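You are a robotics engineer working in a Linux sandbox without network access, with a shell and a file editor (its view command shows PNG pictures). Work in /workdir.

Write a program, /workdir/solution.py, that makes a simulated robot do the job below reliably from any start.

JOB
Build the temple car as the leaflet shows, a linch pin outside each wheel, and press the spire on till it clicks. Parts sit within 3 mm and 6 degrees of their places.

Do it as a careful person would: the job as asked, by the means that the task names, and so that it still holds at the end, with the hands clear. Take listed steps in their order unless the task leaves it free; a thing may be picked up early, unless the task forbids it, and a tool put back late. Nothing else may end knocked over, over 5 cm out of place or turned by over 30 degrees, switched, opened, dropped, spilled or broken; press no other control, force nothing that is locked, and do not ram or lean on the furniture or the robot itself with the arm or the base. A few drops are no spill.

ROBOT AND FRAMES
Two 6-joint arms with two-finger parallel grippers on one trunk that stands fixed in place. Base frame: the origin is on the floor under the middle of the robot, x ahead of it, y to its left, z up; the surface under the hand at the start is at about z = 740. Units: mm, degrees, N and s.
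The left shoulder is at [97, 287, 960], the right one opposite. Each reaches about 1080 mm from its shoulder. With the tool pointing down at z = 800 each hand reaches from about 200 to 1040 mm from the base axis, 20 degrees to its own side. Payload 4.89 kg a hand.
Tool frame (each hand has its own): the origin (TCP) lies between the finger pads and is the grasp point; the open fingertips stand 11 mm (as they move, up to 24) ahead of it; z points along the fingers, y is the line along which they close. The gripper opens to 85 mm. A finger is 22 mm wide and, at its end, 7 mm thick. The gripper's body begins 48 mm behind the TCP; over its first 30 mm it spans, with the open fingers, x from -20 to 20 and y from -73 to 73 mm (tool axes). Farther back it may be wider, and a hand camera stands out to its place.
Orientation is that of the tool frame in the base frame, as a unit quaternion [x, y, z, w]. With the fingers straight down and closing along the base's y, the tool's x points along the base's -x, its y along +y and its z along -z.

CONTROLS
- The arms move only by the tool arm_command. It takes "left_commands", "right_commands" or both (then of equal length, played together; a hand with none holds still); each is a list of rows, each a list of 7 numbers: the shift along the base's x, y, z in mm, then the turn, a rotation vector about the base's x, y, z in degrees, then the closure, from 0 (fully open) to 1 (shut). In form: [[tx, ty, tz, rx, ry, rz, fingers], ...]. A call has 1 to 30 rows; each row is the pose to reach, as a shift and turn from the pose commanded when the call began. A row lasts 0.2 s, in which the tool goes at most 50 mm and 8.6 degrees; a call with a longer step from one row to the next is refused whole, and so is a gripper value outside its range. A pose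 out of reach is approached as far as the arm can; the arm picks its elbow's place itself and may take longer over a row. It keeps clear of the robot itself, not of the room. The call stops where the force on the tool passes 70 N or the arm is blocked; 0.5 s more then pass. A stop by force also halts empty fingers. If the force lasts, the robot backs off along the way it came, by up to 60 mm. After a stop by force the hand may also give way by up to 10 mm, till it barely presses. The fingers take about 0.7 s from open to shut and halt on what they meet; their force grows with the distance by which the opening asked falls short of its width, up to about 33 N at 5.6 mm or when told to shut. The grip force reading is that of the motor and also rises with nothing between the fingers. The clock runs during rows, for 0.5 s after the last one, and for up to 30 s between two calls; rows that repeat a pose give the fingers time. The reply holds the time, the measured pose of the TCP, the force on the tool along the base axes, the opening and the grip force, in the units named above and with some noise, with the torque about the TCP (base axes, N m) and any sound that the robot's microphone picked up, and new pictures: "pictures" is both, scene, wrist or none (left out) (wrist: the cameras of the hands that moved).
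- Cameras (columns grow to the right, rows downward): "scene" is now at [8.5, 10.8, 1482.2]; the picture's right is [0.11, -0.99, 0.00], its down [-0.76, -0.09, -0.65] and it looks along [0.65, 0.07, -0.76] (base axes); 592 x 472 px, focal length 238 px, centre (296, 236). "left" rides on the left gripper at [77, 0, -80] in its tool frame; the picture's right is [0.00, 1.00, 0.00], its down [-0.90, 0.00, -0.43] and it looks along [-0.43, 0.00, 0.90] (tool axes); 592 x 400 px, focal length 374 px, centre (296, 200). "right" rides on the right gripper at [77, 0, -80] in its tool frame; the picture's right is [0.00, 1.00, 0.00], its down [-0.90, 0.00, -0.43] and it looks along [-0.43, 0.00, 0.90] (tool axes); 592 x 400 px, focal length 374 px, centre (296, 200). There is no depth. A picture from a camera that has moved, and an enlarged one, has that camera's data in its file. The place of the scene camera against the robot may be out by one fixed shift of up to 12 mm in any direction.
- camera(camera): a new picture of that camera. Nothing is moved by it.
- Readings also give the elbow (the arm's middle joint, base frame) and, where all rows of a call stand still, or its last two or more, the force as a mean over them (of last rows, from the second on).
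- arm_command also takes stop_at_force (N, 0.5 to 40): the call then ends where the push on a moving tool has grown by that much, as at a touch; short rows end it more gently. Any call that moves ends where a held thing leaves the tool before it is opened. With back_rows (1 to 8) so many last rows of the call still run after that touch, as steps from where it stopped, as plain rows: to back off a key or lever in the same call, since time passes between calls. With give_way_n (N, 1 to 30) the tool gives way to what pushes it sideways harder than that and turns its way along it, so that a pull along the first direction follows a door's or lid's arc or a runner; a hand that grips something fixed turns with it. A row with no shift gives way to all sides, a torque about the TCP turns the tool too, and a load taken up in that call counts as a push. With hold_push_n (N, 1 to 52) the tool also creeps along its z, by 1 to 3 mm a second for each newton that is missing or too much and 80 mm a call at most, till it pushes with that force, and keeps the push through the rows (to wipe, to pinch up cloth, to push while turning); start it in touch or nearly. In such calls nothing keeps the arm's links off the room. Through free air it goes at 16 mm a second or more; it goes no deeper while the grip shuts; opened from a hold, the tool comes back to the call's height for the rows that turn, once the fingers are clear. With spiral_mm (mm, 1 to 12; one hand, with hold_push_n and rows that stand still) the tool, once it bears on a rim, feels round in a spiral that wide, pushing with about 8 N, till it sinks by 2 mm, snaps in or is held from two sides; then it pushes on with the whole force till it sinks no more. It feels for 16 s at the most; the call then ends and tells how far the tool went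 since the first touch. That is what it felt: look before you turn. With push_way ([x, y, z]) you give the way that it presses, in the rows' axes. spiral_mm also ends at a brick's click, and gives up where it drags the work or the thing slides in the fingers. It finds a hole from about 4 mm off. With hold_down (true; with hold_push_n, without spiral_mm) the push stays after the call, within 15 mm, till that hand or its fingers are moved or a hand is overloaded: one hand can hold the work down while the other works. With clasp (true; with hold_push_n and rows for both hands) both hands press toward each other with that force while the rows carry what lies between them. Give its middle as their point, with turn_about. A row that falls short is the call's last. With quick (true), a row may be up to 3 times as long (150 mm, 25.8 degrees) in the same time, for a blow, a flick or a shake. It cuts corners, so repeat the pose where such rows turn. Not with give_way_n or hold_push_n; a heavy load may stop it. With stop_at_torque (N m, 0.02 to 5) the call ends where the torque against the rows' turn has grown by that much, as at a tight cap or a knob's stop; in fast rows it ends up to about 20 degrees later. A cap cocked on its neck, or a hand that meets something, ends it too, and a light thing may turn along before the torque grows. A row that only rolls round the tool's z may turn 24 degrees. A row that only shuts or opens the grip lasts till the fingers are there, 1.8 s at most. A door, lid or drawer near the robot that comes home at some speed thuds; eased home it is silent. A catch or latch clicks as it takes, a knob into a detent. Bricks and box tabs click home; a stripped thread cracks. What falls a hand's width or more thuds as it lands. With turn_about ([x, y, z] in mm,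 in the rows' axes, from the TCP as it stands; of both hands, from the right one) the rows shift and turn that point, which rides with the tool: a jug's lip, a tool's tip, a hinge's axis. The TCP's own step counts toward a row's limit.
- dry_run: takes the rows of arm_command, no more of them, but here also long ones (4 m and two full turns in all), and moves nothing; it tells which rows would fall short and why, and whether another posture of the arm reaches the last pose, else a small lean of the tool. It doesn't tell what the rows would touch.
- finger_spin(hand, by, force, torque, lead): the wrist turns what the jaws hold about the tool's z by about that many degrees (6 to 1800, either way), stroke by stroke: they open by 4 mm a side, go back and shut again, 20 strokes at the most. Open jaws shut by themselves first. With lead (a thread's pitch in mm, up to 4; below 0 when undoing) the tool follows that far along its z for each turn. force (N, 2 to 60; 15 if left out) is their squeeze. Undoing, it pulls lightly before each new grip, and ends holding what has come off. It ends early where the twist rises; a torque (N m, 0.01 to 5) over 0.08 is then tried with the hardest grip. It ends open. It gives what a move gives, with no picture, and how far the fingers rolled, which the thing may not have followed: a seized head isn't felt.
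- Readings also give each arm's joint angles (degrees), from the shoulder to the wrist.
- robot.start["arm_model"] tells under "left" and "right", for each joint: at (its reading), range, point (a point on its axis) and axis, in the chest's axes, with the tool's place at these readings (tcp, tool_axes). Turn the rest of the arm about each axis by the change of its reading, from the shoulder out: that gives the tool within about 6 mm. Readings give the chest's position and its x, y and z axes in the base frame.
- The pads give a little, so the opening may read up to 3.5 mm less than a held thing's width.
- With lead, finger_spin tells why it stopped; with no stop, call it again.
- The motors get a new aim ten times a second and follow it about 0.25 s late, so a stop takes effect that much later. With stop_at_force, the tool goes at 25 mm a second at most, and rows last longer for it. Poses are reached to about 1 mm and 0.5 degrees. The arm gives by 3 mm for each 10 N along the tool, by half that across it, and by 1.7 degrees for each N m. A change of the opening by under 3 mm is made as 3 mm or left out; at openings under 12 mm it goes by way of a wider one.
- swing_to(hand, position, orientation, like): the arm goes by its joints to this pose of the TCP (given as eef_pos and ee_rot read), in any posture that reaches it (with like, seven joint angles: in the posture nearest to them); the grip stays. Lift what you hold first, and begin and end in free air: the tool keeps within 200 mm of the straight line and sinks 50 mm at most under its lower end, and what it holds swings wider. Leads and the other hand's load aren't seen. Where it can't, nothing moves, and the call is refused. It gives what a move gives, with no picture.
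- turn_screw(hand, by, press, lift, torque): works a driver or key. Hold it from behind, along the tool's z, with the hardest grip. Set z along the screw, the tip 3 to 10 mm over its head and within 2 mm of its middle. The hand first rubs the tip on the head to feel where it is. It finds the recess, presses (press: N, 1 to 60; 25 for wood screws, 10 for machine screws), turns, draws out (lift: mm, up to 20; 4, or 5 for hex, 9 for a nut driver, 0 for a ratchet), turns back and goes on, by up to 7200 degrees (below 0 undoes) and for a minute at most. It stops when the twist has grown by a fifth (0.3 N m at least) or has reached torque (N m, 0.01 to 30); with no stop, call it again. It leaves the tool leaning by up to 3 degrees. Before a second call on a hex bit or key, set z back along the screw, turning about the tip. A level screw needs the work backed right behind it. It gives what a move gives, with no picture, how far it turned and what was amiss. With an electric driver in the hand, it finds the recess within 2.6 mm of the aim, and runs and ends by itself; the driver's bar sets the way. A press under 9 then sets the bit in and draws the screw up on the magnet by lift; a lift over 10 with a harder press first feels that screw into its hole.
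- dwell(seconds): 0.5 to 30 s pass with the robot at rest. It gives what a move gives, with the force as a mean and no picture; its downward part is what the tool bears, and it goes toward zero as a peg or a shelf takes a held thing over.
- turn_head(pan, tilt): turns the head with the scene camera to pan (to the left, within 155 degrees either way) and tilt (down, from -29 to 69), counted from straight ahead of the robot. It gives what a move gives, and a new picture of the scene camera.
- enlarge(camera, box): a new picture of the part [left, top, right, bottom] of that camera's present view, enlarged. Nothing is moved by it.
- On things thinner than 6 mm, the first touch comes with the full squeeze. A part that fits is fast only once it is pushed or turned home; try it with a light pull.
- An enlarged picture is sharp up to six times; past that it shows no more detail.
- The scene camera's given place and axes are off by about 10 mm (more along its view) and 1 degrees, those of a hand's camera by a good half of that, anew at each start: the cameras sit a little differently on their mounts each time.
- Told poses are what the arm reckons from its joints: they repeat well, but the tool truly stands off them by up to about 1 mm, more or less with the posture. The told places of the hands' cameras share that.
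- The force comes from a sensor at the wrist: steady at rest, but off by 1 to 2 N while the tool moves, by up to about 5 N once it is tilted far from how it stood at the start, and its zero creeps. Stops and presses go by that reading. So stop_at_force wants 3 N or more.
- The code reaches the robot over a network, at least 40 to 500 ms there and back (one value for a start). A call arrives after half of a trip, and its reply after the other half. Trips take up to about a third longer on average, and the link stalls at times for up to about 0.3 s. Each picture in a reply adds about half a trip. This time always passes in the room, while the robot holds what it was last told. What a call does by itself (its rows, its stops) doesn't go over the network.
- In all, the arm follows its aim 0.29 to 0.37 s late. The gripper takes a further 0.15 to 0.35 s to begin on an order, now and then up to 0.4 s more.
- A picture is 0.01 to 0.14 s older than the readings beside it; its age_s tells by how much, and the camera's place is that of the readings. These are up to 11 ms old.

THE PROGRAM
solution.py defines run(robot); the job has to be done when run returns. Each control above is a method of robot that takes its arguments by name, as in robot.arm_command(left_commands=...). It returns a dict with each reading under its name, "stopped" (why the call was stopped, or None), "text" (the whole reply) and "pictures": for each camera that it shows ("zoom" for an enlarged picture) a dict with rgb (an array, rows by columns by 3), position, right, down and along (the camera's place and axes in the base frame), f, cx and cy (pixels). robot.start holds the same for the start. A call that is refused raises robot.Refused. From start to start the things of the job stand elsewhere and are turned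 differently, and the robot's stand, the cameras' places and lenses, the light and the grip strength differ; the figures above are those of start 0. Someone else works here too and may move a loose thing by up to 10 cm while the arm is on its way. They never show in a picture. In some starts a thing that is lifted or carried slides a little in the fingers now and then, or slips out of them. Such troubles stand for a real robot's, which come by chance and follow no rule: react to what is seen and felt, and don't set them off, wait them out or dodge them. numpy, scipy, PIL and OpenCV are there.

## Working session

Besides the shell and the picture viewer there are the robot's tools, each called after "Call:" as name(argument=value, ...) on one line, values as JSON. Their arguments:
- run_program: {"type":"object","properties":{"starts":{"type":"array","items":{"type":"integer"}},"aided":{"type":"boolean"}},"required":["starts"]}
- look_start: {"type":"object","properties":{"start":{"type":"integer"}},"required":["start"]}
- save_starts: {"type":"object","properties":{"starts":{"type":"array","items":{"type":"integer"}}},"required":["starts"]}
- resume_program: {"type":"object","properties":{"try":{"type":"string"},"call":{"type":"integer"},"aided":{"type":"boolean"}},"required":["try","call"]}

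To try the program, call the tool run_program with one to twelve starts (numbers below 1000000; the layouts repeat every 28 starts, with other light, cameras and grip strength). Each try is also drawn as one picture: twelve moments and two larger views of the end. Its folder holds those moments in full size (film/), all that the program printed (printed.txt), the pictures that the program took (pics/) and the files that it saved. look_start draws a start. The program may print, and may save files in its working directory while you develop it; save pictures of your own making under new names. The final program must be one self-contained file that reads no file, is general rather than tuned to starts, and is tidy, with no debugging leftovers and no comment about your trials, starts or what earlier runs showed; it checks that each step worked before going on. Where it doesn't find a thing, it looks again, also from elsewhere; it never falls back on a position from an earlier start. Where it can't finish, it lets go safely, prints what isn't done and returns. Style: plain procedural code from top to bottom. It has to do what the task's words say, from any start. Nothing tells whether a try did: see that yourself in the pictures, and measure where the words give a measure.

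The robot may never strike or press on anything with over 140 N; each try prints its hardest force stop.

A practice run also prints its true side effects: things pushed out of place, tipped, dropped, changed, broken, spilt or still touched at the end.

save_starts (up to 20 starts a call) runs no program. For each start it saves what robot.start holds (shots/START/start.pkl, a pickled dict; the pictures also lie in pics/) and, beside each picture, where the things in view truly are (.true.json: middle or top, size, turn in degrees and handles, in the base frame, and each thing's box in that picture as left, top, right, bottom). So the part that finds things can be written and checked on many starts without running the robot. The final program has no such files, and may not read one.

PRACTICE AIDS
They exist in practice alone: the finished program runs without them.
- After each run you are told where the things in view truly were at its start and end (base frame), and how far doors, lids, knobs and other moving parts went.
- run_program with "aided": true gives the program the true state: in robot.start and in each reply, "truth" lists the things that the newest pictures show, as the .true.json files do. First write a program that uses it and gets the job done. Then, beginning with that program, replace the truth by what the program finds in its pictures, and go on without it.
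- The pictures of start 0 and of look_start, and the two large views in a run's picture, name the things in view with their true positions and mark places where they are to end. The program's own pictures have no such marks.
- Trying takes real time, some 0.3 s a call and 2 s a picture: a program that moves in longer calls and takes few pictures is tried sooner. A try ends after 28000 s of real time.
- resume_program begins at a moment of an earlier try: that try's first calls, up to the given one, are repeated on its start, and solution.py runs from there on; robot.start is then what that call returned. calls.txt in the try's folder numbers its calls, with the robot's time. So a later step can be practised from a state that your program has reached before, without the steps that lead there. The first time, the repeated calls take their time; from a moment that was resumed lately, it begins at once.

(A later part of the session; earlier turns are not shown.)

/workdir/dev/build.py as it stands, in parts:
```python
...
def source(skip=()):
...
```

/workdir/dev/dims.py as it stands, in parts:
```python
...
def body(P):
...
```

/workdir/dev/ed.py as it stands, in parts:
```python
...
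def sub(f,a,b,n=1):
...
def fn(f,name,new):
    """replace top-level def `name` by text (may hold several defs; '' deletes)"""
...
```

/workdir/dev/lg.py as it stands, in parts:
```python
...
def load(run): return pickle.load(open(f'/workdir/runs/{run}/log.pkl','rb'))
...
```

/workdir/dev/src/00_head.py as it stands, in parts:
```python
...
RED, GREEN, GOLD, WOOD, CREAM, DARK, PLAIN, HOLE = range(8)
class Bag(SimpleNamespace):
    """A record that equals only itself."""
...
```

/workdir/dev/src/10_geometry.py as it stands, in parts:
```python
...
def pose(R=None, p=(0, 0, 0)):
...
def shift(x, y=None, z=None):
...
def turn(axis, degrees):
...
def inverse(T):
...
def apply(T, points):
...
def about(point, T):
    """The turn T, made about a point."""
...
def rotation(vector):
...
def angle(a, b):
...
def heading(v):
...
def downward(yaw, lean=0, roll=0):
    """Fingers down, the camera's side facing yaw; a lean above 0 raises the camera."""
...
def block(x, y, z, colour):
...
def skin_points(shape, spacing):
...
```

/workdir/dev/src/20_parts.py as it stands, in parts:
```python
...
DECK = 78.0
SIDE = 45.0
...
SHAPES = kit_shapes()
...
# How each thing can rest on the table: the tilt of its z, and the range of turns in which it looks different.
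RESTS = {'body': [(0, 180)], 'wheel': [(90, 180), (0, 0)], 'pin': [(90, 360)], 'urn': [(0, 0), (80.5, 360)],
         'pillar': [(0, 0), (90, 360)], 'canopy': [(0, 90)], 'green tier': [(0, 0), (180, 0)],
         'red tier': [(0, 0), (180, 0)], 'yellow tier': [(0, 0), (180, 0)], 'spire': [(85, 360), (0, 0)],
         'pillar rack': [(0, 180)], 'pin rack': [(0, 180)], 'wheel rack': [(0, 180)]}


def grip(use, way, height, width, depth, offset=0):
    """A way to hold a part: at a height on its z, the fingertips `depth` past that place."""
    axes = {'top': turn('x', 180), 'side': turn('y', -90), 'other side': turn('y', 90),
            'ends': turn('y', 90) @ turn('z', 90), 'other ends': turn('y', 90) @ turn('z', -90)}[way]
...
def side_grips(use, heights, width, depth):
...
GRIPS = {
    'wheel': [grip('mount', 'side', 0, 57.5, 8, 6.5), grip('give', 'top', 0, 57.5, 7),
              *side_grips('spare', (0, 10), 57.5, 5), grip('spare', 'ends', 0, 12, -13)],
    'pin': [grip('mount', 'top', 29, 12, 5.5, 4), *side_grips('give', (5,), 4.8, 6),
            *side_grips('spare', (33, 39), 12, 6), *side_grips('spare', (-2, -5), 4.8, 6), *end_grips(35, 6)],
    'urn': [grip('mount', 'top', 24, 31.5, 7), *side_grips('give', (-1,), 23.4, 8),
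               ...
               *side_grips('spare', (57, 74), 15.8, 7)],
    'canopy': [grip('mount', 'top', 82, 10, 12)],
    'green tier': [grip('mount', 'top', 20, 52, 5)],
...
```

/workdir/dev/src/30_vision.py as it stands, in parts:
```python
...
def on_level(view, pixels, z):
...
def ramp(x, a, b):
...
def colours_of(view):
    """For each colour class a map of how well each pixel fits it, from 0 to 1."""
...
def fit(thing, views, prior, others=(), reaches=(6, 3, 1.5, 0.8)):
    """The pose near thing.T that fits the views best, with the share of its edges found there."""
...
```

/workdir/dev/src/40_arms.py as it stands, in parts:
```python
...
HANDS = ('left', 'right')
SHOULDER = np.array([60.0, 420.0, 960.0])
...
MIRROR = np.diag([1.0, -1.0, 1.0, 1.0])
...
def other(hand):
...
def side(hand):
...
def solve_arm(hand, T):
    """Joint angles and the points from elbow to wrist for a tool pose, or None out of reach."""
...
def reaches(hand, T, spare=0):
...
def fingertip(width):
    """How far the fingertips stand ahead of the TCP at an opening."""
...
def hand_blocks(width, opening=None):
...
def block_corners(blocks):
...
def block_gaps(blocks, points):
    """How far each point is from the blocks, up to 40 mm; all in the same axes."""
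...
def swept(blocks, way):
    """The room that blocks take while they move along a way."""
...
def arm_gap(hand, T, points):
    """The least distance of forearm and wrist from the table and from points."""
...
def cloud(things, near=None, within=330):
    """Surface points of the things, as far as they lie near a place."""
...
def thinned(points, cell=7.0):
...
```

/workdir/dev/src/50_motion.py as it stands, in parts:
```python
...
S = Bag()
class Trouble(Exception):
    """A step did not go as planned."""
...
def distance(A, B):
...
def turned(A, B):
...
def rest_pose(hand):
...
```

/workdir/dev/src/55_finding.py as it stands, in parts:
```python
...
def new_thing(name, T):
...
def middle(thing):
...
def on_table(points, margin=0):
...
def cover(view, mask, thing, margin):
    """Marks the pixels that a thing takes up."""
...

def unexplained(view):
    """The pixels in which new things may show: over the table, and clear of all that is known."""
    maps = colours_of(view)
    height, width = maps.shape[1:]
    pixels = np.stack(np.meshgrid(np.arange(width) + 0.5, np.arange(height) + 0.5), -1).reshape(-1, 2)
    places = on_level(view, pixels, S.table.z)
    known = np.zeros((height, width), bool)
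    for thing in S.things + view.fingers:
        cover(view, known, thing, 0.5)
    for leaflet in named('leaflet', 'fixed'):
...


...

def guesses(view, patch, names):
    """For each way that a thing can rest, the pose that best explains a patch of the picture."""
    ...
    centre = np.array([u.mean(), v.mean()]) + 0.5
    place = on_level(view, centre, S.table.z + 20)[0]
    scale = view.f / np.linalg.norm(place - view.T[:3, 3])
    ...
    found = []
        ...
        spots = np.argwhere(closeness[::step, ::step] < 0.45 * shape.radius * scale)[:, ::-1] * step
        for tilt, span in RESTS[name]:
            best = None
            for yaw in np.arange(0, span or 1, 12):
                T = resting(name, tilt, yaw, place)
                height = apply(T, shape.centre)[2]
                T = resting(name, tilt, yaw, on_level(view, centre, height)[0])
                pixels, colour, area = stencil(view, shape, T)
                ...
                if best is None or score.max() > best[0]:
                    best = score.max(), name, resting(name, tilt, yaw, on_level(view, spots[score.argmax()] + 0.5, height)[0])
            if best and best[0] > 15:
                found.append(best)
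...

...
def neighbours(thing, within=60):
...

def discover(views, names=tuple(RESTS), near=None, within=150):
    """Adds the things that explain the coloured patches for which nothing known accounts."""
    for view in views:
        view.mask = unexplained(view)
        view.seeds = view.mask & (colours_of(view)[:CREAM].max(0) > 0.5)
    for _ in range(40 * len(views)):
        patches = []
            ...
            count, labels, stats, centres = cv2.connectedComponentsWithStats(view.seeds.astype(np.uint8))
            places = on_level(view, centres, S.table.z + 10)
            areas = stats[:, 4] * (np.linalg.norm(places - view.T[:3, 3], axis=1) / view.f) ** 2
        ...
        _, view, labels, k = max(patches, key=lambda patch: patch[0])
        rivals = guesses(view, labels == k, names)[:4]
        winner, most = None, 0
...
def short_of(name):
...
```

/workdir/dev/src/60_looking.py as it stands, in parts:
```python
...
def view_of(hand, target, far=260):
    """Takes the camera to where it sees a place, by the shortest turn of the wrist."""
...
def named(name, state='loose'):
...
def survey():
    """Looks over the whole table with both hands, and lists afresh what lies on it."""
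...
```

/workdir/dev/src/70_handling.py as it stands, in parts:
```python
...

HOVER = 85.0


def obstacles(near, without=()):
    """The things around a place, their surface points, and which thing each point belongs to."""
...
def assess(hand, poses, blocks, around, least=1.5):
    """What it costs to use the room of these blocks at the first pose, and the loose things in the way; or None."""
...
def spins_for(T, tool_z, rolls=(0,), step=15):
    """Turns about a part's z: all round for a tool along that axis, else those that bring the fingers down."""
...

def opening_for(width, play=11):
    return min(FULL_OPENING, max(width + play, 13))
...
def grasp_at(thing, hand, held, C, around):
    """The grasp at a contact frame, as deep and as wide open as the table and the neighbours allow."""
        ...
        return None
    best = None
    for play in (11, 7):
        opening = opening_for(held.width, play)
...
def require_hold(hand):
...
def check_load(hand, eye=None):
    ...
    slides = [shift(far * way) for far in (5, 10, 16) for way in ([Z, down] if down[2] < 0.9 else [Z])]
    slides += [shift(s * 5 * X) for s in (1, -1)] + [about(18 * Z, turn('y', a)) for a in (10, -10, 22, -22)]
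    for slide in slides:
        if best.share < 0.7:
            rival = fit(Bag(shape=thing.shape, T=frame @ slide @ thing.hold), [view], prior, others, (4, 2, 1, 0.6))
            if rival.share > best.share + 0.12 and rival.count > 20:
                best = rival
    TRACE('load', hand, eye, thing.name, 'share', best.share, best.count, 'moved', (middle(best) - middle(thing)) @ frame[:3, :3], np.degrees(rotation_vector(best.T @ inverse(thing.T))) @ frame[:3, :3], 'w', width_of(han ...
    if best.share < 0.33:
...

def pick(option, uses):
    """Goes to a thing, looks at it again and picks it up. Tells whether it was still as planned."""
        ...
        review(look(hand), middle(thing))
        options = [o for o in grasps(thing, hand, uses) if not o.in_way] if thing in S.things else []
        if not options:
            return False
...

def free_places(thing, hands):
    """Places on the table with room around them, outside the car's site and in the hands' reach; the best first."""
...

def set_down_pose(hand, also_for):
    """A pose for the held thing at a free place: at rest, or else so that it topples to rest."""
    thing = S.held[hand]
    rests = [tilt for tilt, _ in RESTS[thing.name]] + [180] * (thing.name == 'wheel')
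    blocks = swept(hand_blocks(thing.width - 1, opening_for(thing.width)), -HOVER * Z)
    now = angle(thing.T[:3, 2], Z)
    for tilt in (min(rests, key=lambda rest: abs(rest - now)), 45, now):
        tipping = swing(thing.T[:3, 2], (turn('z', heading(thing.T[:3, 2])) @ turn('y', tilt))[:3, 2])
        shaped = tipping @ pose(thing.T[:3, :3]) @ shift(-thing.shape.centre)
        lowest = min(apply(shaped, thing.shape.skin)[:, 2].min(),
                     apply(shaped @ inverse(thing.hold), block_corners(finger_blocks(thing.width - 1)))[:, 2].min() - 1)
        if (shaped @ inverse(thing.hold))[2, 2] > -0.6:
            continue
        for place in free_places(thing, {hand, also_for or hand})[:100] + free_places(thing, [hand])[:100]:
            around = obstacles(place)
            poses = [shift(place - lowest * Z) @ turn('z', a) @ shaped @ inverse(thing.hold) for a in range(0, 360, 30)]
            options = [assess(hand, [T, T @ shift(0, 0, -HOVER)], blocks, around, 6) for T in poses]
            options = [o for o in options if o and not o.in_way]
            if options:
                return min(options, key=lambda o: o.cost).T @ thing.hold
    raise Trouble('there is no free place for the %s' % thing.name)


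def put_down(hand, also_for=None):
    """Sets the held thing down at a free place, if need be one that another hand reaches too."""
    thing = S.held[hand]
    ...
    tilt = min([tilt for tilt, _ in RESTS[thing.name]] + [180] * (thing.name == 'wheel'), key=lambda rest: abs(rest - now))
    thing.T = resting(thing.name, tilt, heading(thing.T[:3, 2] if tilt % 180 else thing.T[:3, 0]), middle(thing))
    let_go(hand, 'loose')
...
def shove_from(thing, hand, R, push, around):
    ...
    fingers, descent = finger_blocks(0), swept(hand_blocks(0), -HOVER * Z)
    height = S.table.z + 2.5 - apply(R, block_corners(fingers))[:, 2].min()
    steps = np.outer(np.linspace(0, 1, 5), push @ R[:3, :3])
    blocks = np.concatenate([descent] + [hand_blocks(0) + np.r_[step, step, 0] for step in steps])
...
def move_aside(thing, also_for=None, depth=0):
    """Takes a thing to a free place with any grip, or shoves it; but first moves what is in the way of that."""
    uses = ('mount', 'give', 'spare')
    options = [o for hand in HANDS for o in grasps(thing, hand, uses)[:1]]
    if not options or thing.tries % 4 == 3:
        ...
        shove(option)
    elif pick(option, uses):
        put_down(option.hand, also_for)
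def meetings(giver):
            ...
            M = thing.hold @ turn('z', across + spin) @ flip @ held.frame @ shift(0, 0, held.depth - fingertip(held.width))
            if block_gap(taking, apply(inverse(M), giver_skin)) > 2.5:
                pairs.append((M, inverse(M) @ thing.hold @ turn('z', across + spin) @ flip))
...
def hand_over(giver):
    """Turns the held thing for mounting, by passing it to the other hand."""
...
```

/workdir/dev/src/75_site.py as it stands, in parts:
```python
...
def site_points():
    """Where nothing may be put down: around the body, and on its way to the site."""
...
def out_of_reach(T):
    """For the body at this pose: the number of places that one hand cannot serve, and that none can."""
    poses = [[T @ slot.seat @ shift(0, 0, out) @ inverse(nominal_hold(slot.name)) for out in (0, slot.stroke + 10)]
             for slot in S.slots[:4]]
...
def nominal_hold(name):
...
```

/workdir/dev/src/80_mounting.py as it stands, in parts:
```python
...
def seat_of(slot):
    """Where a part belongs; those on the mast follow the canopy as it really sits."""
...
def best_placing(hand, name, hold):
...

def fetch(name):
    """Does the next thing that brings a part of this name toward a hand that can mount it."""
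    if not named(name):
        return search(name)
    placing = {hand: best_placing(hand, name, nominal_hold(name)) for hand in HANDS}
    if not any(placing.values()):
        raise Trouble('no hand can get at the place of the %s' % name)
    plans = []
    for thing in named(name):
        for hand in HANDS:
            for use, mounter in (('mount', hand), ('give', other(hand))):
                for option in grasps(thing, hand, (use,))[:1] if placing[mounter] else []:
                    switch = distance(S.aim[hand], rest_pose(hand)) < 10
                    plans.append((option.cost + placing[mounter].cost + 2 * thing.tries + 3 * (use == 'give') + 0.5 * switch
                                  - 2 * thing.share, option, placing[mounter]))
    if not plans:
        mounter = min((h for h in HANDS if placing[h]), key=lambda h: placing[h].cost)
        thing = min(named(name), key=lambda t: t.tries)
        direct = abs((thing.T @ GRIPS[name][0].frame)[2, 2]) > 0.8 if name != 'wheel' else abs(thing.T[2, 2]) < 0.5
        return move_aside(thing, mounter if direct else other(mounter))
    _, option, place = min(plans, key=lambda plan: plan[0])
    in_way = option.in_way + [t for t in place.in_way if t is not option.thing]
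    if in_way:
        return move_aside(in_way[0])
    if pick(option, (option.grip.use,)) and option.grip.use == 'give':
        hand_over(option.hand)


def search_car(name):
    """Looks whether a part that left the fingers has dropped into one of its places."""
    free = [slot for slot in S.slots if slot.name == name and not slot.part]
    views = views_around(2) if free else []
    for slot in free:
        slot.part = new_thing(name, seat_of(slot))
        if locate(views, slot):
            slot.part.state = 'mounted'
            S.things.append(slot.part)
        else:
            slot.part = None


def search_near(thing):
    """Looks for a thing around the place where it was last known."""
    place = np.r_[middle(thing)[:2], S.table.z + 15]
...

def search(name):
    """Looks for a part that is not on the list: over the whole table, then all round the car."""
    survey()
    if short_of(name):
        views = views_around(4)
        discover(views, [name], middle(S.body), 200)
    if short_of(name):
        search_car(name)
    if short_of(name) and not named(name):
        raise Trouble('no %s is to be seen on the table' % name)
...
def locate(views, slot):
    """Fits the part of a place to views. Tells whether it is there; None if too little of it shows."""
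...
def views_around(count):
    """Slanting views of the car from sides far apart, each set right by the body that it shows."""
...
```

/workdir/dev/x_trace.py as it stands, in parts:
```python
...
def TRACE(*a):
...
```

```bash
cd /workdir/dev; python3 - <<'E'
from ed import *
# --- in-hand check
sub('70_handling.py',"""    slides += [shift(s * 5 * X) for s in (1, -1)] + [about(18 * Z, turn('y', a)) for a in (10, -10, 22, -22)]
    for slide in slides:
        if best.share < 0.7:
            rival = fit(Bag(shape=thing.shape, T=frame @ slide @ thing.hold), [view], prior, others, (4, 2, 1, 0.6))
            if rival.share > best.share + 0.12 and rival.count > 20:
                best = rival
""","""    rivals = [(slide, 0.7) for slide in slides + [about(18 * Z, turn('y', a)) for a in (10, -10)]]
    rivals += [(slide, 0.4) for slide in (shift(5 * X), shift(-5 * X), about(18 * Z, turn('y', 22)), about(18 * Z, turn('y', -22)))]
    for slide, needed in rivals:
        if best.share < needed:
            rival = fit(Bag(shape=thing.shape, T=frame @ slide @ thing.hold), [view], prior, others, (4, 2, 1, 0.6))
            if rival.share > max(0.55, best.share + 0.12) and rival.share * rival.count > best.share * best.count:
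                best = rival
""")
# --- rests
sub('20_parts.py',"""RESTS = {'body': [(0, 180)], 'wheel': [(90, 180), (0, 0)], 'pin': [(90, 360)], 'urn': [(0, 0), (80.5, 360)],
         'pillar': [(0, 0), (90, 360)], 'canopy': [(0, 90)], 'green tier': [(0, 0), (180, 0)],
         'red tier': [(0, 0), (180, 0)], 'yellow tier': [(0, 0), (180, 0)], 'spire': [(85, 360), (0, 0)],
         'pillar rack': [(0, 180)], 'pin rack': [(0, 180)], 'wheel rack': [(0, 180)]}
""","""RESTS = {'body': [(0, 180)], 'wheel': [(90, 180), (0, 0)], 'pin': [(90, 360)], 'urn': [(0, 0), (80.5, 360)],
         'pillar': [(0, 0), (90, 360)], 'canopy': [(0, 90)], 'green tier': [(0, 0)], 'red tier': [(0, 0)],
         'yellow tier': [(0, 0)], 'spire': [(85, 360), (0, 0)],
         'pillar rack': [(0, 180)], 'pin rack': [(0, 180)], 'wheel rack': [(0, 180)]}

# How things may also lie after a fall.
UPSETS = {'pin': [(180, 0)], 'canopy': [(113.5, 360)], 'green tier': [(180, 0)], 'red tier': [(180, 0)],
          'yellow tier': [(180, 0)]}
""")
sub('20_parts.py',"""    'canopy': [grip('mount', 'top', 82, 10, 12)],""","""    'canopy': [grip('mount', 'top', 82, 10, 12), *side_grips('spare', (55,), 10, 9)],""")
sub('55_finding.py',"for tilt, span in RESTS[name]:","for tilt, span in RESTS[name] + UPSETS.get(name, []):")
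# --- leaning grasps
fn('70_handling.py','grasps','''
def grasps(thing, hand, uses, leans=(0,)):
    """Workable ways for a hand to pick a thing up with a grip of these uses, the best first."""
    around, found = obstacles(middle(thing), [thing]), []
    for lean in leans:
        if any(option.cost < 3 + abs(lean) / 7 for option in found):
            break
        step = 15 if not lean else 90 if thing.name == 'canopy' else 30
        for T in [thing.T, thing.T @ turn('x', 180)][:1 + (thing.name == 'wheel')]:
            for held in [g for g in GRIPS[thing.name] if g.use in uses]:
                for spin, roll in spins_for(T, held.frame[:3, 2], (0, 12, -12, 25, -25), step):
                    C = T @ turn('z', spin) @ held.frame @ turn('y', lean)
                    option = C[2, 2] < -0.8 and grasp_at(thing, hand, held, C, around)
                    if option:
                        option.hold, option.lean = inverse(option.T) @ T, lean
                        hidden = apply(option.hold, thing.shape.centre)[0] < -8
                        option.cost += abs(lean) / 7 + abs(roll) / 12 + 1.5 * (held.use == 'spare') + 0.5 * hidden
                        found.append(option)
    return sorted(found, key=lambda option: option.cost)
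''')
sub('70_handling.py',"HOVER = 85.0\n","HOVER = 85.0\nLEANS = (0, 15, -15, 28, -28)\n")
sub('70_handling.py',"""    best = None
    for play in (11, 7):""","""    best, floor = None, S.table.z + (DECK + 0.5) * on_deck(thing)
    for play in (11, 7):""")
sub('70_handling.py',"[:, 2].min() > S.table.z + 1.4 \\","[:, 2].min() > floor + 1.4 \\")
sub('70_handling.py',"def pick(option, uses):","def pick(option):")
sub('70_handling.py',"        options = [o for o in grasps(thing, hand, uses) if not o.in_way] if thing in S.things else []\n        if not options:",
"        options = [o for o in grasps(thing, hand, (option.grip.use,), (option.lean,)) if not o.in_way]\n        if not options or thing not in S.things:")
sub('70_handling.py',"""    uses = ('mount', 'give', 'spare')
    options = [o for hand in HANDS for o in grasps(thing, hand, uses)[:1]]""","""    options = [o for hand in HANDS for o in grasps(thing, hand, ('mount', 'give', 'spare'), LEANS)[:1]]""")
sub('70_handling.py',"elif pick(option, uses):","elif pick(option):")
fn('75_site.py','nominal_hold','')
sub('70_handling.py',"def opening_for(",'''def nominal_hold(name, lean=0):
    """How a part sits in the fingers for mounting."""
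    held = GRIPS[name][0]
    return inverse(held.frame @ turn('y', lean) @ shift(0, 0, held.depth - fingertip(held.width)))


def opening_for(''')
fn('80_mounting.py','fetch','''
def fetch(name):
    """Does the next thing that brings a part of this name toward a hand that can mount it."""
    if not named(name):
        return search(name)
    plans, mounters = [], []
    for lean in (0,) if name in ('wheel', 'pin') else LEANS:
        if plans:
            break
        placing = {hand: best_placing(hand, name, nominal_hold(name, lean)) for hand in HANDS}
        mounters += sorted((hand for hand in HANDS if placing[hand]), key=lambda hand: placing[hand].cost)
        for thing in named(name):
            for hand in HANDS:
                for use, mounter in [('mount', hand), ('give', other(hand))][:1 if lean else 2]:
                    for option in grasps(thing, hand, (use,), (lean,))[:1] if placing[mounter] else []:
                        switch = distance(S.aim[hand], rest_pose(hand)) < 10
                        cost = option.cost + placing[mounter].cost + 2 * (thing.tries - thing.share)
                        plans.append((cost + 3 * (use == 'give') + 0.5 * switch, option, placing[mounter]))
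    if not mounters:
        raise Trouble('no hand can get at the place of the %s' % name)
    if not plans:
        thing = min(named(name), key=lambda t: t.tries)
        direct = (abs(thing.T[2, 2]) > 0.7) != (name == 'wheel')
        return move_aside(thing, mounters[0] if direct else other(mounters[0]))
    _, option, place = min(plans, key=lambda plan: plan[0])
    in_way = option.in_way + [t for t in place.in_way if t is not option.thing]
    if in_way:
        return move_aside(in_way[0])
    if pick(option) and option.grip.use == 'give':
        hand_over(option.hand)
''')
# --- setting down
fn('70_handling.py','free_places','''
def free_places(thing, radius, hand, also_for):
    """Places on the table with room around them, outside the car's site and in reach; the best first."""
    grid = np.stack(np.meshgrid(np.arange(400, 950, 15.0), np.arange(-620, 621, 20.0), [S.table.z]), -1).reshape(-1, 3)
    grid = grid[on_table(grid, radius + 25)]
    able = {h: np.array([reaches(h, shift(place + 130 * Z) @ downward(180), 8) for place in grid]) for h in HANDS}
    taken = thinned(cloud([t for t in S.things if t is not thing]) * (1, 1, 0))
    space = cKDTree(taken[:, :2]).query(grid[:, :2])[0] - radius
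    clear = cKDTree(site_points()[:, :2]).query(grid[:, :2])[0] - radius
    cost = np.linalg.norm(grid - middle(thing), axis=1) / 150 + 4 * ramp(space, 45, 10) + ramp(clear, 40, 10)
    cost += 2 * ~on_table(grid, 90)
    if also_for:
        cost += ~able[also_for] * np.linalg.norm(grid - SHOULDER * (1, side(also_for), 1), axis=1) / 25
    return [grid[k] for k in np.argsort(cost) if able[hand][k] and space[k] > 10 and clear[k] > 5]


def rest_tilt(name, T):
    """Of the tilts at which a thing rests as it should, the one nearest to that of T."""
    now = angle(T[:3, 2], Z)
    return min([tilt for tilt, _ in RESTS[name]] + [180] * (name == 'wheel'), key=lambda tilt: abs(tilt - now))
''')
fn('70_handling.py','set_down_pose','''
def set_down_pose(hand, also_for):
    """A pose for the held thing at a free place: at rest, or else so that it topples to rest."""
    thing = S.held[hand]
    hands = hand_blocks(thing.width - 1, opening_for(thing.width))
    margins = np.repeat([1] * 8 + [10] * (len(hands) - 8), 8)
    postures = []
    for lean in np.arange(-60, 61, 1.5):
        R = downward(0, lean) @ shift(-apply(thing.hold, thing.shape.centre))
        skin = apply(R @ thing.hold, thing.shape.skin)
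        lowest = min(skin[:, 2].min(), (apply(R, block_corners(hands))[:, 2] - margins).min())
        miss = abs(angle((R @ thing.hold)[:3, 2], Z) - rest_tilt(thing.name, R @ thing.hold))
        postures.append(Bag(R=shift(0, 0, -lowest) @ R, lean=lean, radius=np.hypot(*skin.T[:2]).max(),
                            cost=miss + (skin[:, 2].min() - lowest) / 2 + abs(lean - 1) / 10))
    for limit in (60, 45, 0):
        posture = min((p for p in postures if abs(p.lean) <= limit), key=lambda p: p.cost)
        for place in free_places(thing, posture.radius, hand, also_for)[:150]:
            around = obstacles(place)
            poses = [shift(place) @ turn('z', yaw) @ posture.R for yaw in range(0, 360, 30)]
            options = [assess(hand, [T, T @ shift(0, 0, -HOVER)], swept(hands, -HOVER * Z), around, 6) for T in poses]
            options = [o for o in options if o and not o.in_way]
            if options:
                return min(options, key=lambda o: o.cost).T @ thing.hold
    raise Trouble('there is no free place for the %s' % thing.name)
''')
sub('70_handling.py',"""    now = angle(thing.T[:3, 2], Z)
    tilt = min([tilt for tilt, _ in RESTS[thing.name]] + [180] * (thing.name == 'wheel'), key=lambda rest: abs(rest - now))
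""","""    tilt = rest_tilt(thing.name, thing.T)
""")
sub('70_handling.py',"""    height = S.table.z + 2.5 - apply(R, block_corners(fingers))[:, 2].min()
""","""    on_head = thing.name == 'pin' and thing.T[2, 2] < -0.9
    height = S.table.z + (24 if on_head else 2.5) - apply(R, block_corners(fingers))[:, 2].min()
""")
# --- things on the deck
fn('55_finding.py','resting','''
def resting(name, tilt, yaw, place, floor):
    """The pose of a thing that rests at the height `floor` with its middle over a place."""
    T = turn('z', yaw) @ turn('y', tilt) @ shift(-SHAPES[name].centre)
    lift = 2 if name == 'pillar' and tilt == 0 else 0
    return shift(place[0], place[1], floor + lift - apply(T, SHAPES[name].skin)[:, 2].min()) @ T


def on_deck(thing):
    return apply(thing.T, thing.shape.skin)[:, 2].min() > S.table.z + DECK - 10
''')
sub('70_handling.py',"thing.T[:3, 0]), middle(thing))","thing.T[:3, 0]), middle(thing), S.table.z)")
sub('55_finding.py',"def guesses(view, patch, names):","def guesses(view, patch, names, floor):")
sub('55_finding.py',"place = on_level(view, centre, S.table.z + 20)[0]","place = on_level(view, centre, floor + 20)[0]")
sub('55_finding.py',"T = resting(name, tilt, yaw, place)\n","T = resting(name, tilt, yaw, place, floor)\n")
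sub('55_finding.py',"on_level(view, centre, height)[0])","on_level(view, centre, height)[0], floor)")
sub('55_finding.py',"""                    best = score.max(), name, resting(name, tilt, yaw, on_level(view, spots[score.argmax()] + 0.5, height)[0])
""","""                    there = on_level(view, spots[score.argmax()] + 0.5, height)[0]
                    best = score.max(), name, resting(name, tilt, yaw, there, floor)
""")
sub('55_finding.py','''def discover(views, names=tuple(RESTS), near=None, within=150):
    """Adds the things that explain the coloured patches for which nothing known accounts."""
    for view in views:
        view.mask = unexplained(view)
        view.seeds = view.mask & (colours_of(view)[:CREAM].max(0) > 0.5)
''','''def discover(views, names, near=None, within=150, deck=False):
    """Adds the things on the table, or on the car's deck, that explain patches for which nothing known accounts."""
    floor = S.table.z + DECK * deck
    for view in views:
        view.mask = over_deck(view) if deck else unexplained(view)
        view.seeds = view.mask & (colours_of(view)[GREEN if deck else RED:CREAM].max(0) > 0.5)
''')
sub('55_finding.py',"places = on_level(view, centres, S.table.z + 10)","places = on_level(view, centres, floor + 10)")
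sub('55_finding.py',"guesses(view, labels == k, names)[:4]","guesses(view, labels == k, names, floor)[:4]")
sub('55_finding.py','''def unexplained(view):
    """The pixels in which new things may show: over the table, and clear of all that is known."""
    maps = colours_of(view)
    height, width = maps.shape[1:]
    pixels = np.stack(np.meshgrid(np.arange(width) + 0.5, np.arange(height) + 0.5), -1).reshape(-1, 2)
    places = on_level(view, pixels, S.table.z)
''','''def all_pixels(view):
    height, width = view.rgb.shape[:2]
    return np.stack(np.meshgrid(np.arange(width) + 0.5, np.arange(height) + 0.5), -1).reshape(-1, 2)


def over_deck(view):
    """The pixels in which new things may show on the car's deck."""
    known = np.zeros(view.rgb.shape[:2], bool)
    for thing in view.fingers + [t for t in S.things if middle(t)[2] > S.table.z + DECK]:
        cover(view, known, thing, 0.5)
    places = [apply(inverse(S.body.T), on_level(view, all_pixels(view), S.table.z + DECK + z)) for z in (0, 15)]
    return (np.abs(np.array(places)[..., :2]) < (SIDE, 81)).all(2).any(0).reshape(known.shape) & ~known


def unexplained(view):
    """The pixels in which new things may show: over the table, and clear of all that is known."""
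    maps = colours_of(view)
    height, width = maps.shape[1:]
    places = on_level(view, all_pixels(view), S.table.z)
''')
fn('80_mounting.py','search_car','''
def search_car(name):
    """Looks whether a part has dropped into one of its places, onto the deck or close beside the car."""
    views = views_around(3)
    for slot in [slot for slot in S.slots if slot.name == name and not slot.part]:
        slot.part = new_thing(name, seat_of(slot))
        if short_of(name) and locate(views, slot):
            slot.part.state = 'mounted'
            S.things.append(slot.part)
        else:
            slot.part = None
    for deck in (False, True):
        if short_of(name):
            discover(views, [name], middle(S.body), 200, deck)
''')
fn('80_mounting.py','search','''
def search(name):
    """Looks for a part that is not on the list: over the whole table, then all round the car."""
    survey()
    if short_of(name):
        search_car(name)
    if short_of(name) and not named(name):
        raise Trouble('no %s is to be seen on the table' % name)
''')
E
grep -n 'resting(' src/*.py | cut -c1-140; grep -n 'discover(' src/*.py | cut -c1-140; cat t10.py | head -30
```

```text
src/55_finding.py:12:def resting(name, tilt, yaw, place, floor):
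src/55_finding.py:178:                T = resting(name, tilt, yaw, place, floor)
src/55_finding.py:180:                T = resting(name, tilt, yaw, on_level(view, centre, height)[0], floor)
src/55_finding.py:188:                    best = score.max(), name, resting(name, tilt, yaw, there, floor)
src/70_handling.py:231:    thing.T = resting(thing.name, tilt, heading(thing.T[:3, 2] if tilt % 180 else thing.T[:3, 0]), middle(thing), S.t
src/55_finding.py:213:def discover(views, names, near=None, within=150, deck=False):
src/55_finding.py:290:    discover([view], [name for name in RESTS if name != 'body'], near, within + 30)
src/60_looking.py:87:        discover([view], ['body'])
src/60_looking.py:106:        discover([view], ['body'], middle(body), 220)
src/60_looking.py:200:    discover(views, [name for name in RESTS if name != 'body' or not S.body])
src/80_mounting.py:83:            discover(views, [name], middle(S.body), 200, deck)
from t7 import *
import sol
np.set_printoptions(precision=1,suppress=True,linewidth=200)
def setup(run):
    V=views_of(run); k=[i for i,v in enumerate(V) if 'survey' in v.caller][:8]; sv=[V[i] for i in k]; restore(sv[0])
    if run<'009': recal(V,sv)
    S.things[0]=find_leaflet(sv,S.things[0].T[:3,3],40); discover(sv,[n for n in RESTS if n!='body'])
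    for t in S.things: t.tries=0
    pickle.dump((vars(S.table),[(t.name,t.T,t.state) for t in S.things]),open(f'../tmp/{run}.map','wb'))
def loadmap(run):
    import os
    if not os.path.exists(f'../tmp/{run}.map'): setup(run)
    tb,th=pickle.load(open(f'../tmp/{run}.map','rb')); S.table=Bag(**tb); S.things=[]
    for n,T,st in th: t=new_thing(n,T); t.state=st; S.things.append(t)
    S.body=named('body','base')[0]; S.slots=leaflet_steps(); S.site=None
    S.aim={h:rest_pose(h) for h in HANDS}; S.held={h:None for h in HANDS}
if __name__=='__main__':
  for run in sys.argv[1:]:
    loadmap(run); t0=time.time(); site=choose_site()
    print(run,'site',site.T[:3,3]-S.body.T[:3,3],round(turned(site.T,S.body.T)),round(site.cost,1),[t.name for t in site.in_way],site.grasp and site.grasp.hand,'%.1fs'%(time.time()-t0))
    t0=time.time(); out=[]
    for t in [t for t in S.things if t.state=='loose']:
        o=sorted((o for h in HANDS for o in grasps(t,h,('mount','give'))[:1]),key=lambda o:o.cost)
        if not o or o[0].in_way or o[0].gap<3:
            sp=sorted((o for h in HANDS for o in grasps(t,h,('mount','give','spare'))[:1]),key=lambda o:o.cost)
            out.append((t.name,middle(t)[:2].round().tolist(),o and (round(o[0].gap,1),[x.name for x in o[0].in_way]),'spare',sp and (round(sp[0].gap,1),[x.name for x in sp[0].in_way])))
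    print('   ',out,'%.1fs'%(time.time()-t0))
```

```bash
cd /workdir/dev; cat > fake.py <<'E'
"""planner-only run: python3 fake.py RUN [drops] [seed] [m]  (map = things after the first survey of that run; m mirrors it)"""
import sys,time,traceback,os,pickle,build
G={}; exec(compile(build.source(),'/workdir/tmp/src_all.py','exec'),G); open('/workdir/tmp/src_all.py','w').write(build.source())
globals().update({k:v for k,v in G.items() if not k.startswith('__')})
np.set_printoptions(precision=1,suppress=True,linewidth=200)
def getmap(run):
    p=f'/workdir/tmp/{run}.map2'
    if not os.path.exists(p):
        f=open(f'/workdir/runs/{run}/views.pkl','rb'); was=False
        while True:
            d=pickle.load(f); s='survey' in d['caller']
            if was and not s: break
            was=was or s
        pickle.dump((d['table'],[(t['name'],t['T'],t['state']) for t in d['things']]),open(p,'wb'))
    return pickle.load(open(p,'rb'))
class Fake:
    class Refused(Exception): pass
    def __init__(s,drops,rng):
        s.T={h:rest_pose(h) for h in HANDS}; s.w={h:85.2 for h in HANDS}; s.block={h:0 for h in HANDS}; s.t=0; s.calls=0; s.rng=rng; s.drops=drops; s.hidden=[]; s.heard=''
        pic=dict(rgb=np.zeros((400,592,3),np.uint8),position=[0,0,0],right=X,down=Y,along=Z,f=374,cx=296,cy=200)
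        s.start=dict(s.read(),pictures={h:pic for h in HANDS})
    def read(s):
        r={'clock':s.t,'stopped':None}
        for h in HANDS: r.update({h+'_eef_pos':s.T[h][:3,3].copy(),h+'_ee_rot':Rotation.from_matrix(s.T[h][:3,:3]).as_quat(),h+'_grip_width':s.w[h],h+'_ft_force':[0,0,0]})
        return r
    def arm_command(s,**k):
        s.calls+=1; stop=None
        for h in HANDS:
            rows=k.get(h+'_commands')
            if not rows: continue
            assert len(rows)<=30; T0=s.T[h]; prev=T0; s.t+=0.2*len(rows)+0.7
            for r in rows:
                T=rotation(np.radians(r[3:6]))@pose(T0[:3,:3]); T[:3,3]=T0[:3,3]+r[:3]
                if distance(T,prev)>50 or turned(T,prev)>8.6: raise s.Refused('step %.0f %.1f'%(distance(T,prev),turned(T,prev)))
                if not reaches(h,T,-6): G['TRACE']('UNREACHABLE',h,T[:3,3])
                if 'stop_at_force' in k: s.t+=max(0,distance(T,prev)/25-0.2)
                prev=T; t=S.held[h]
                if t and t is not S.held[other(h)] and distance(T,T0)>20 and s.rng.random()<s.drops:
                    t.T=T@t.hold; s.drop(t); s.block[h]=0; stop='the held thing left the tool'; break
            s.T[h]=prev; want=85.2*(1-rows[-1][6])
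            if want>s.block[h]: s.block[h]=0
            s.w[h]=max(want,s.block[h])
        r=s.read(); r['stopped']=stop
        if 'hold_push_n' in k: r['heard']='snap'
        if sys._getframe(3).f_code.co_name=='press_spire' and 'stop_at_force' in k: r['stopped']='touch'
        return r
    def drop(s,t):
        rests=RESTS[t.name]+[u for u in UPSETS.get(t.name,[]) if 'tier' not in t.name]
        for k in range(999):
            tilt=rests[s.rng.integers(len(rests))][0]; p=middle(t)+s.rng.normal(size=3)*(15+k)
            deck=(np.abs(apply(inverse(S.body.T),p)[:2])<(35,70)).all() and t.name!='canopy'
            n=G['new_thing'](t.name,resting(t.name,tilt,s.rng.uniform(0,360),p,S.table.z+DECK*deck))
            rest=[o for o in S.things+s.hidden if o is not t and o.state!='held' and not(deck and o is S.body)]
            pts=cloud([n]); pts=np.r_[pts,pts-4*Z]
            if on_table(p,40) and cKDTree(cloud(rest)).query(pts)[0].min()>2.5 and (deck or np.abs(apply(inverse(S.body.T),cloud([n]))[:,:2]/(47,63)).max(1).min()>1): break
        G['TRACE']('DROP',t.name,tilt,middle(n),'deck'*int(deck)); s.hidden.append(n)
def simulate(run,drops=0,seed=0,mirror=False):
    tb,th=getmap(run); S.table=Bag(**tb); R=Fake(drops,np.random.default_rng(seed)); log=open(f'/workdir/tmp/fake_{run}_{seed}.log','w'); notes=[]
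    def TR(*a):
        print('%6.0f'%R.t,*a,file=log,flush=True)
        if a[0] in ('TROUBLE','DROP','shove','move aside','UNREACHABLE','slid'): notes.append(a[0]+':'+str(a[1] if a[0]!='shove' else a[2])[:50]+(' %s %s'%(a[2],a[4]) if a[0]=='DROP' else ''))
    M=MIRROR if mirror else np.eye(4); b0=G0['begin']
    def begin(robot):
        b0(robot); S.table=Bag(**tb); S.table.T=M@S.table.T@M
        for n,T,st in th: t=G['new_thing'](n,M@T@M); t.state=st; S.things.append(t)
        S.body=named('body','base')[0]; S.calibrated={h:True for h in HANDS}; S.surveys=1
    def reveal(*a,**k): S.things+=R.hidden; R.hidden.clear()
    def locate(views,slot):
        if slot.part not in S.things: return False
        slot.part.T=seat_of(slot); slot.part.seat=inverse(S.body.T)@slot.part.T; return True
    def set_fingers(hand,o):
        f=sys._getframe(1)
        if o==0: R.block[hand]={'close_on':f.f_locals.get('width',0)-1,'slide_body':13}.get(f.f_code.co_name,0)
        G0['set_fingers'](hand,o)
    def shove(o):
        G0['shove'](o); t=o.thing
        if t.name=='pin' and t.T[2,2]<-0.9: t.T=resting('pin',90,heading(-o.push),middle(t),S.table.z)
    G.update(TRACE=TR,begin=begin,look=lambda *a:Bag(T=np.eye(4)),review=reveal,survey=reveal,discover=reveal,locate=locate,refit_car=lambda v:True,set_fingers=set_fingers,shove=shove,
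             check_load=lambda h,e=None:require_hold(h),sight_body=lambda h:view_of(h,middle(S.body),300),print=lambda *a:a[0].startswith('Setback') or notes.append(' '.join(map(str,a))[:90]))
    t0=time.time()
    try: G['run'](R)
    except Exception: traceback.print_exc()
    import itertools
    print(run,seed,'m'*mirror,'%.0fs robot %d calls %.0fs cpu |'%(R.t,R.calls,time.time()-t0),'; '.join(k+('*%d'%n if n>1 else '') for k,g in itertools.groupby(notes) for n in [len(list(g))])[-900:],flush=True)
G0=dict(G)
if __name__=='__main__':
    a=sys.argv
    for run in a[1].split(','): simulate(run,float(a[2]) if len(a)>2 else 0,int(a[3]) if len(a)>3 else 0,len(a)>4)
E
export OMP_NUM_THREADS=1 OPENBLAS_NUM_THREADS=1; (timeout 550 python3 fake.py 015_start6,014_start12,014_start7 > ../tmp/a.txt 2>&1 & timeout 550 python3 fake.py 015_start1,014_start2,014_start3; wait); cat ../tmp/a.txt
```

```text
015_start1 0  637s robot 229 calls 60s cpu | move aside:pin; The temple car is built and its spire has clicked.
014_start2 0  721s robot 248 calls 71s cpu | slid:True; move aside:pin; The temple car is built and its spire has clicked.
014_start3 0  699s robot 248 calls 100s cpu | slid:True; move aside:pin; shove:pin; The temple car is built and its spire has clicked.
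015_start6 0  127s robot 47 calls 9s cpu | move aside:wheel; slid:True; TROUBLE:no hand can get at the place of the wheel*9; Not done: a wheel is not mounted; a pin is not mounted; a pin is not mounted; a pin is not
014_start12 0  698s robot 253 calls 74s cpu | slid:True; move aside:pillar; move aside:pin*2; The temple car is built and its spire has clicked.
014_start7 0  727s robot 262 calls 76s cpu | move aside:wheel; slid:True; move aside:pin*2; The temple car is built and its spire has clicked.
```

```bash
cd /workdir/dev; cat > t17.py <<'E'
from fake import *
simulate('015_start6')
slot=[s for s in S.slots[:4] if not s.part][0]; print(S.slots.index(slot), seat_of(slot)[:3,3], S.body.T[:3,3], heading(S.body.T[:3,0]))
hold=nominal_hold('wheel'); seat=seat_of(slot); out=hold[:3,2]*(slot.stroke+12); around=obstacles(seat[:3,3]); hands=hand_blocks(57.5,66.5); blocks=np.r_[swept(hands,out),swept(hands,-60*Z)]
for hand in HANDS:
  for spin,roll in spins_for(seat,inverse(hold)[:3,2],(0,10,-10)):
    T=seat@turn('z',spin)@inverse(hold); g=block_gaps(blocks,apply(inverse(T),around.points))
    print(hand,roll,[solve_arm(hand,P) and solve_arm(hand,P).joints for P in (T,T@shift(out),T@shift(0,0,-60))],g.min(),around.things[around.owner[g.argmin()]].name,arm_gap(hand,T,around.points[::5]))
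print([(t.name,middle(t)) for t in neighbours(Bag(shape=SHAPES['wheel'],T=seat),50)])
E
python3 t17.py
```

```text
015_start6 0  127s robot 47 calls 8s cpu | move aside:wheel; slid:True; TROUBLE:no hand can get at the place of the wheel*9; Not done: a wheel is not mounted; a pin is not mounted; a pin is not mounted; a pin is not
0 [865.6 -99.8 771.2] [ 801.1 -133.6  738.9] -11.447837056801422
left 0 [None, None, None] 3.4999999999997726 body -100.0
left 10 [None, None, None] 0.0 body -100.0
left -10 [None, None, None] 0.0 body -100.0
right 0 [array([  12.6,   65.4,   41.3,  106.7,   90. , -155.9]), array([  11.2,   78.9,   13.6,   92.5,   90. , -157.3]), array([  12.6,   62.4,   38.2,  100.6,   90. , -155.9])] 3.4999999999997726 body 153.56888436765644
right 10 [array([   9.9,   61.9,   49.9,  115.5,   80.7, -158.3]), array([   8.6,   71.5,   30.3,  105.3,   80.6, -159.6]), array([   9.2,   57.5,   49.5,  110.5,   80.7, -159. ])] 0.0 body 150.78156281280621
right -10 [array([  15.2,   70.9,   29.5,   95.8,   98.9, -153. ]), None, array([  15.8,   70.8,   20.8,   87.1,   98.9, -152.3])] 0.0 body 150.78156281280621
[('leaflet', array([1127.8, -121.1,  869.3])), ('body', array([ 801.1, -133.6,  777.9])), ('wheel', array([ 847.3, -189.9,  771.2]))]
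```

```bash
cd /workdir/dev; python3 - <<'E'
from ed import *
sub('75_site.py',"for out in (0, slot.stroke + 10)]","for out in (-10, slot.stroke + 30)]")
sub('80_mounting.py',"""    if not mounters:
        raise""","""    if not mounters:
        S.ready = False
        raise""")
E
export OMP_NUM_THREADS=1 OPENBLAS_NUM_THREADS=1; (timeout 570 python3 fake.py 015_start6,014_start8,014_start10 > ../tmp/a.txt 2>&1 & timeout 570 python3 fake.py 015_start1,014_start2,010_start0 0.012 1; wait); cat ../tmp/a.txt
```

```text
015_start1 1  281s robot 123 calls 24s cpu | move aside:pin; DROP:wheel 0 ; TROUBLE:the held thing left the tool; DROP:wheel 0 ; TROUBLE:the held thing left the tool; TROUBLE:there is no room to hand the wheel over*9; Not done: a wheel is not mounted; a wheel is not mounted; a pin is not mounted; a pin is n
014_start2 1  1154s robot 402 calls 121s cpu | slid:True; DROP:wheel 0 ; TROUBLE:the held thing left the tool; TROUBLE:there is no room to hand the wheel over; DROP:wheel 90 ; TROUBLE:the held thing left the tool; DROP:pin 90 ; TROUBLE:the held thing left the tool; move aside:pin; DROP:pin 180 ; TROUBLE:the held thing left the tool; move aside:pin*2; shove:pin; move aside:pin*3; DROP:pin 90 ; TROUBLE:the held thing left the tool; move aside:pin*3; DROP:pin 180 ; TROUBLE:the held thing left the tool; move aside:pin; shove:pin; DROP:pin 90 ; TROUBLE:the held thing left the tool; DROP:pin 90 ; TROUBLE:the held thing left the tool; DROP:pin 90 ; The temple car is built and its spire has clicked.
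010_start0 1  490s robot 211 calls 36s cpu | move aside:pin*2; slid:True; DROP:wheel 0 ; TROUBLE:the held thing left the tool; DROP:wheel 0 deck; TROUBLE:the held thing left the tool; move aside:wheel; TROUBLE:there is no room to hand the wheel over*5; DROP:wheel 90 ; TROUBLE:the wheel has slipped out of the fingers; TROUBLE:there is no room to hand the wheel over*9; DROP:wheel 0 ; While standing clear: the wheel has slipped out of the fingers; Not done: a wheel is not mounted; a pin is not mounted; a pin is not mounted; a pin is not
015_start6 0  802s robot 294 calls 58s cpu | move aside:wheel; slid:True*2; move aside:wheel; move aside:pin*2; shove:pin; move aside:pin; move aside:spire; The temple car is built and its spire has clicked.
014_start8 0  734s robot 258 calls 59s cpu | move aside:wheel; move aside:pin; move aside:spire; The temple car is built and its spire has clicked.
014_start10 0  712s robot 256 calls 59s cpu | move aside:urn; move aside:pin; move aside:spire; The temple car is built and its spire has clicked.
```

```bash
cd /workdir/dev; cat > t17.py <<'E'
from fake import *
for name in ('wheel','urn','pillar','spire','pin'):
  for g in [g for g in GRIPS[name] if g.use=='give']:
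    hold=inverse(g.frame@shift(0,0,g.depth-fingertip(g.width))); held=GRIPS[name][0]; opening=opening_for(held.width,14)
    giving=swept(hand_blocks(g.width-1,opening_for(g.width)),-50*Z); taking=swept(hand_blocks(held.width,opening),-60*Z)
    skin=skin_points(Bag(lathes=[],blocks=giving),3); across=heading(apply(inverse(hold),Y)-inverse(hold)[:3,3]); r=[]
    for flip in [np.eye(4),turn('x',180)][:1+(name=='wheel')]:
        for spin in range(0,360,90):
            M=hold@turn('z',across+spin)@flip@held.frame@shift(0,0,held.depth-fingertip(held.width))
            gg=block_gaps(taking,apply(inverse(M),skin)); r.append((round(gg.min(),1),skin[gg.argmin()].round().tolist() if name=='wheel' else ''))
    print(name,r)
E
python3 t17.py
```

```text
wheel [(np.float64(2.3), [-8.0, 48.0, -13.0]), (np.float64(0.0), [11.0, 31.0, -4.0]), (np.float64(2.2), [-8.0, -48.0, -13.0]), (np.float64(0.0), [-11.0, 31.0, -4.0]), (np.float64(2.2), [-8.0, 48.0, 2.0]), (np.float64(0.0), [11.0, 31.0, 11.0]), (np.float64(2.2), [-8.0, -48.0, 2.0]), (np.float64(0.0), [-11.0, 31.0, 11.0])]
urn [(np.float64(3.5), ''), (np.float64(7.0), ''), (np.float64(3.5), ''), (np.float64(7.0), '')]
urn [(np.float64(3.5), ''), (np.float64(7.0), ''), (np.float64(3.5), ''), (np.float64(7.0), '')]
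pillar [(np.float64(19.7), ''), (np.float64(21.0), ''), (np.float64(19.7), ''), (np.float64(21.0), '')]
pillar [(np.float64(19.7), ''), (np.float64(21.0), ''), (np.float64(19.7), ''), (np.float64(21.0), '')]
pillar [(np.float64(28.8), ''), (np.float64(38.0), ''), (np.float64(28.8), ''), (np.float64(38.0), '')]
pillar [(np.float64(35.7), ''), (np.float64(38.0), ''), (np.float64(35.7), ''), (np.float64(38.0), '')]
spire [(np.float64(4.2), ''), (np.float64(5.0), ''), (np.float64(4.2), ''), (np.float64(5.0), '')]
spire [(np.float64(4.2), ''), (np.float64(5.0), ''), (np.float64(4.2), ''), (np.float64(5.0), '')]
pin [(np.float64(7.5), ''), (np.float64(7.5), ''), (np.float64(7.5), ''), (np.float64(7.5), '')]
pin [(np.float64(7.5), ''), (np.float64(7.5), ''), (np.float64(7.5), ''), (np.float64(7.5), '')]
```

```bash
cd /workdir/dev; python3 - <<'E'
from ed import *
sub('70_handling.py',"giver_skin)) > 2.5:","giver_skin)) > 2:")
E
export OMP_NUM_THREADS=1 OPENBLAS_NUM_THREADS=1; (timeout 570 python3 fake.py 015_start6,014_start8,014_start10 0.006 2 > ../tmp/a.txt 2>&1 & timeout 570 python3 fake.py 015_start1,014_start2,010_start0 0.006 1; wait) | cat - ../tmp/a.txt | sed 's/TROUBLE:the held thing left the tool; //g'
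```

```text
015_start1 1  809s robot 287 calls 76s cpu | move aside:pin; DROP:wheel 90 ; DROP:pin 180 ; move aside:pin; shove:pin; DROP:urn 80.5 ; DROP:pillar 90 ; DROP:yellow tier 0 ; The temple car is built and its spire has clicked.
015_start6 2  1019s robot 374 calls 197s cpu | ool; move aside:pin; shove:pin; move aside:pillar; DROP:pin 90 ; move aside:pin; shove:pin; move aside:pin*3; shove:pin; DROP:green tier 0 ; DROP:green tier 0 ; move aside:spire; DROP:spire 0 ; DROP:spire 0 deck; move aside:spire; TROUBLE:the spire cannot be got at where it lies; move aside:spire; TROUBLE:the spire cannot be got at where it lies; move aside:spire; TROUBLE:the spire cannot be got at where it lies; move aside:spire; TROUBLE:the spire cannot be got at where it lies; move aside:spire; TROUBLE:the spire cannot be got at where it lies; move aside:spire; TROUBLE:the spire cannot be got at where it lies; move aside:spire; TROUBLE:the spire cannot be got at where it lies; Not done: a spire is not mounted; the spire has not clicked
```

```bash
cd /workdir/tmp; for f in fake_014_start2_1.log fake_014_start8_2.log; do echo $f; wc -l $f; grep -e DROP -e TROUBLE -e 'move aside' -e shove $f | tail -14 | cut -c1-150; tail -3 $f | cut -c1-150; done
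```

```text
fake_014_start2_1.log
71 fake_014_start2_1.log
    81 TROUBLE the held thing left the tool
   297 DROP pin 180 [614.7 -92.1 757.3] 
   297 TROUBLE the held thing left the tool
   298 move aside pin [911. -69. 746.] 2
   365 DROP pin 180 [739.5  39.5 757.3] 
   365 TROUBLE the held thing left the tool
   386 move aside pin [615. -92. 757.] 1
   388 shove left pin [614.7 -92.1 757.3] [ -0. -43.   0.]
   457 move aside pin [739.  40. 757.] 0
   457 TROUBLE the pin cannot be got at where it lies
   457 move aside pin [739.  40. 757.] 0
   457 TROUBLE the pin cannot be got at where it lies
   457 move aside pin [739.  40. 757.] 0
   457 TROUBLE the pin cannot be got at where it lies
   457 move aside pin [739.  40. 757.] 0
   457 TROUBLE the pin cannot be got at where it lies
   457 == step pin
fake_014_start8_2.log
67 fake_014_start8_2.log
     0 move aside wheel [ 720. -205.  769.] 2
    98 DROP wheel 90 [ 626.  -492.2  769.2] 
    98 TROUBLE the held thing left the tool
   318 move aside pin [653.  36. 746.] 2
   357 DROP pin 180 [682.4 151.7 757.7] 
   357 TROUBLE the held thing left the tool
   365 move aside pin [682. 152. 758.] 1
   369 shove left pin [682.4 151.7 757.7] [ -0. -43.   0.]
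   425 DROP pin 180 [798.3 -60.6 835.7] deck
   425 TROUBLE the held thing left the tool
   438 move aside pin [798. -61. 836.] 0
   438 TROUBLE the pin cannot be got at where it lies
   438 move aside pin [798. -61. 836.] 0
   438 TROUBLE the pin cannot be got at where it lies
   438 == step pin
```

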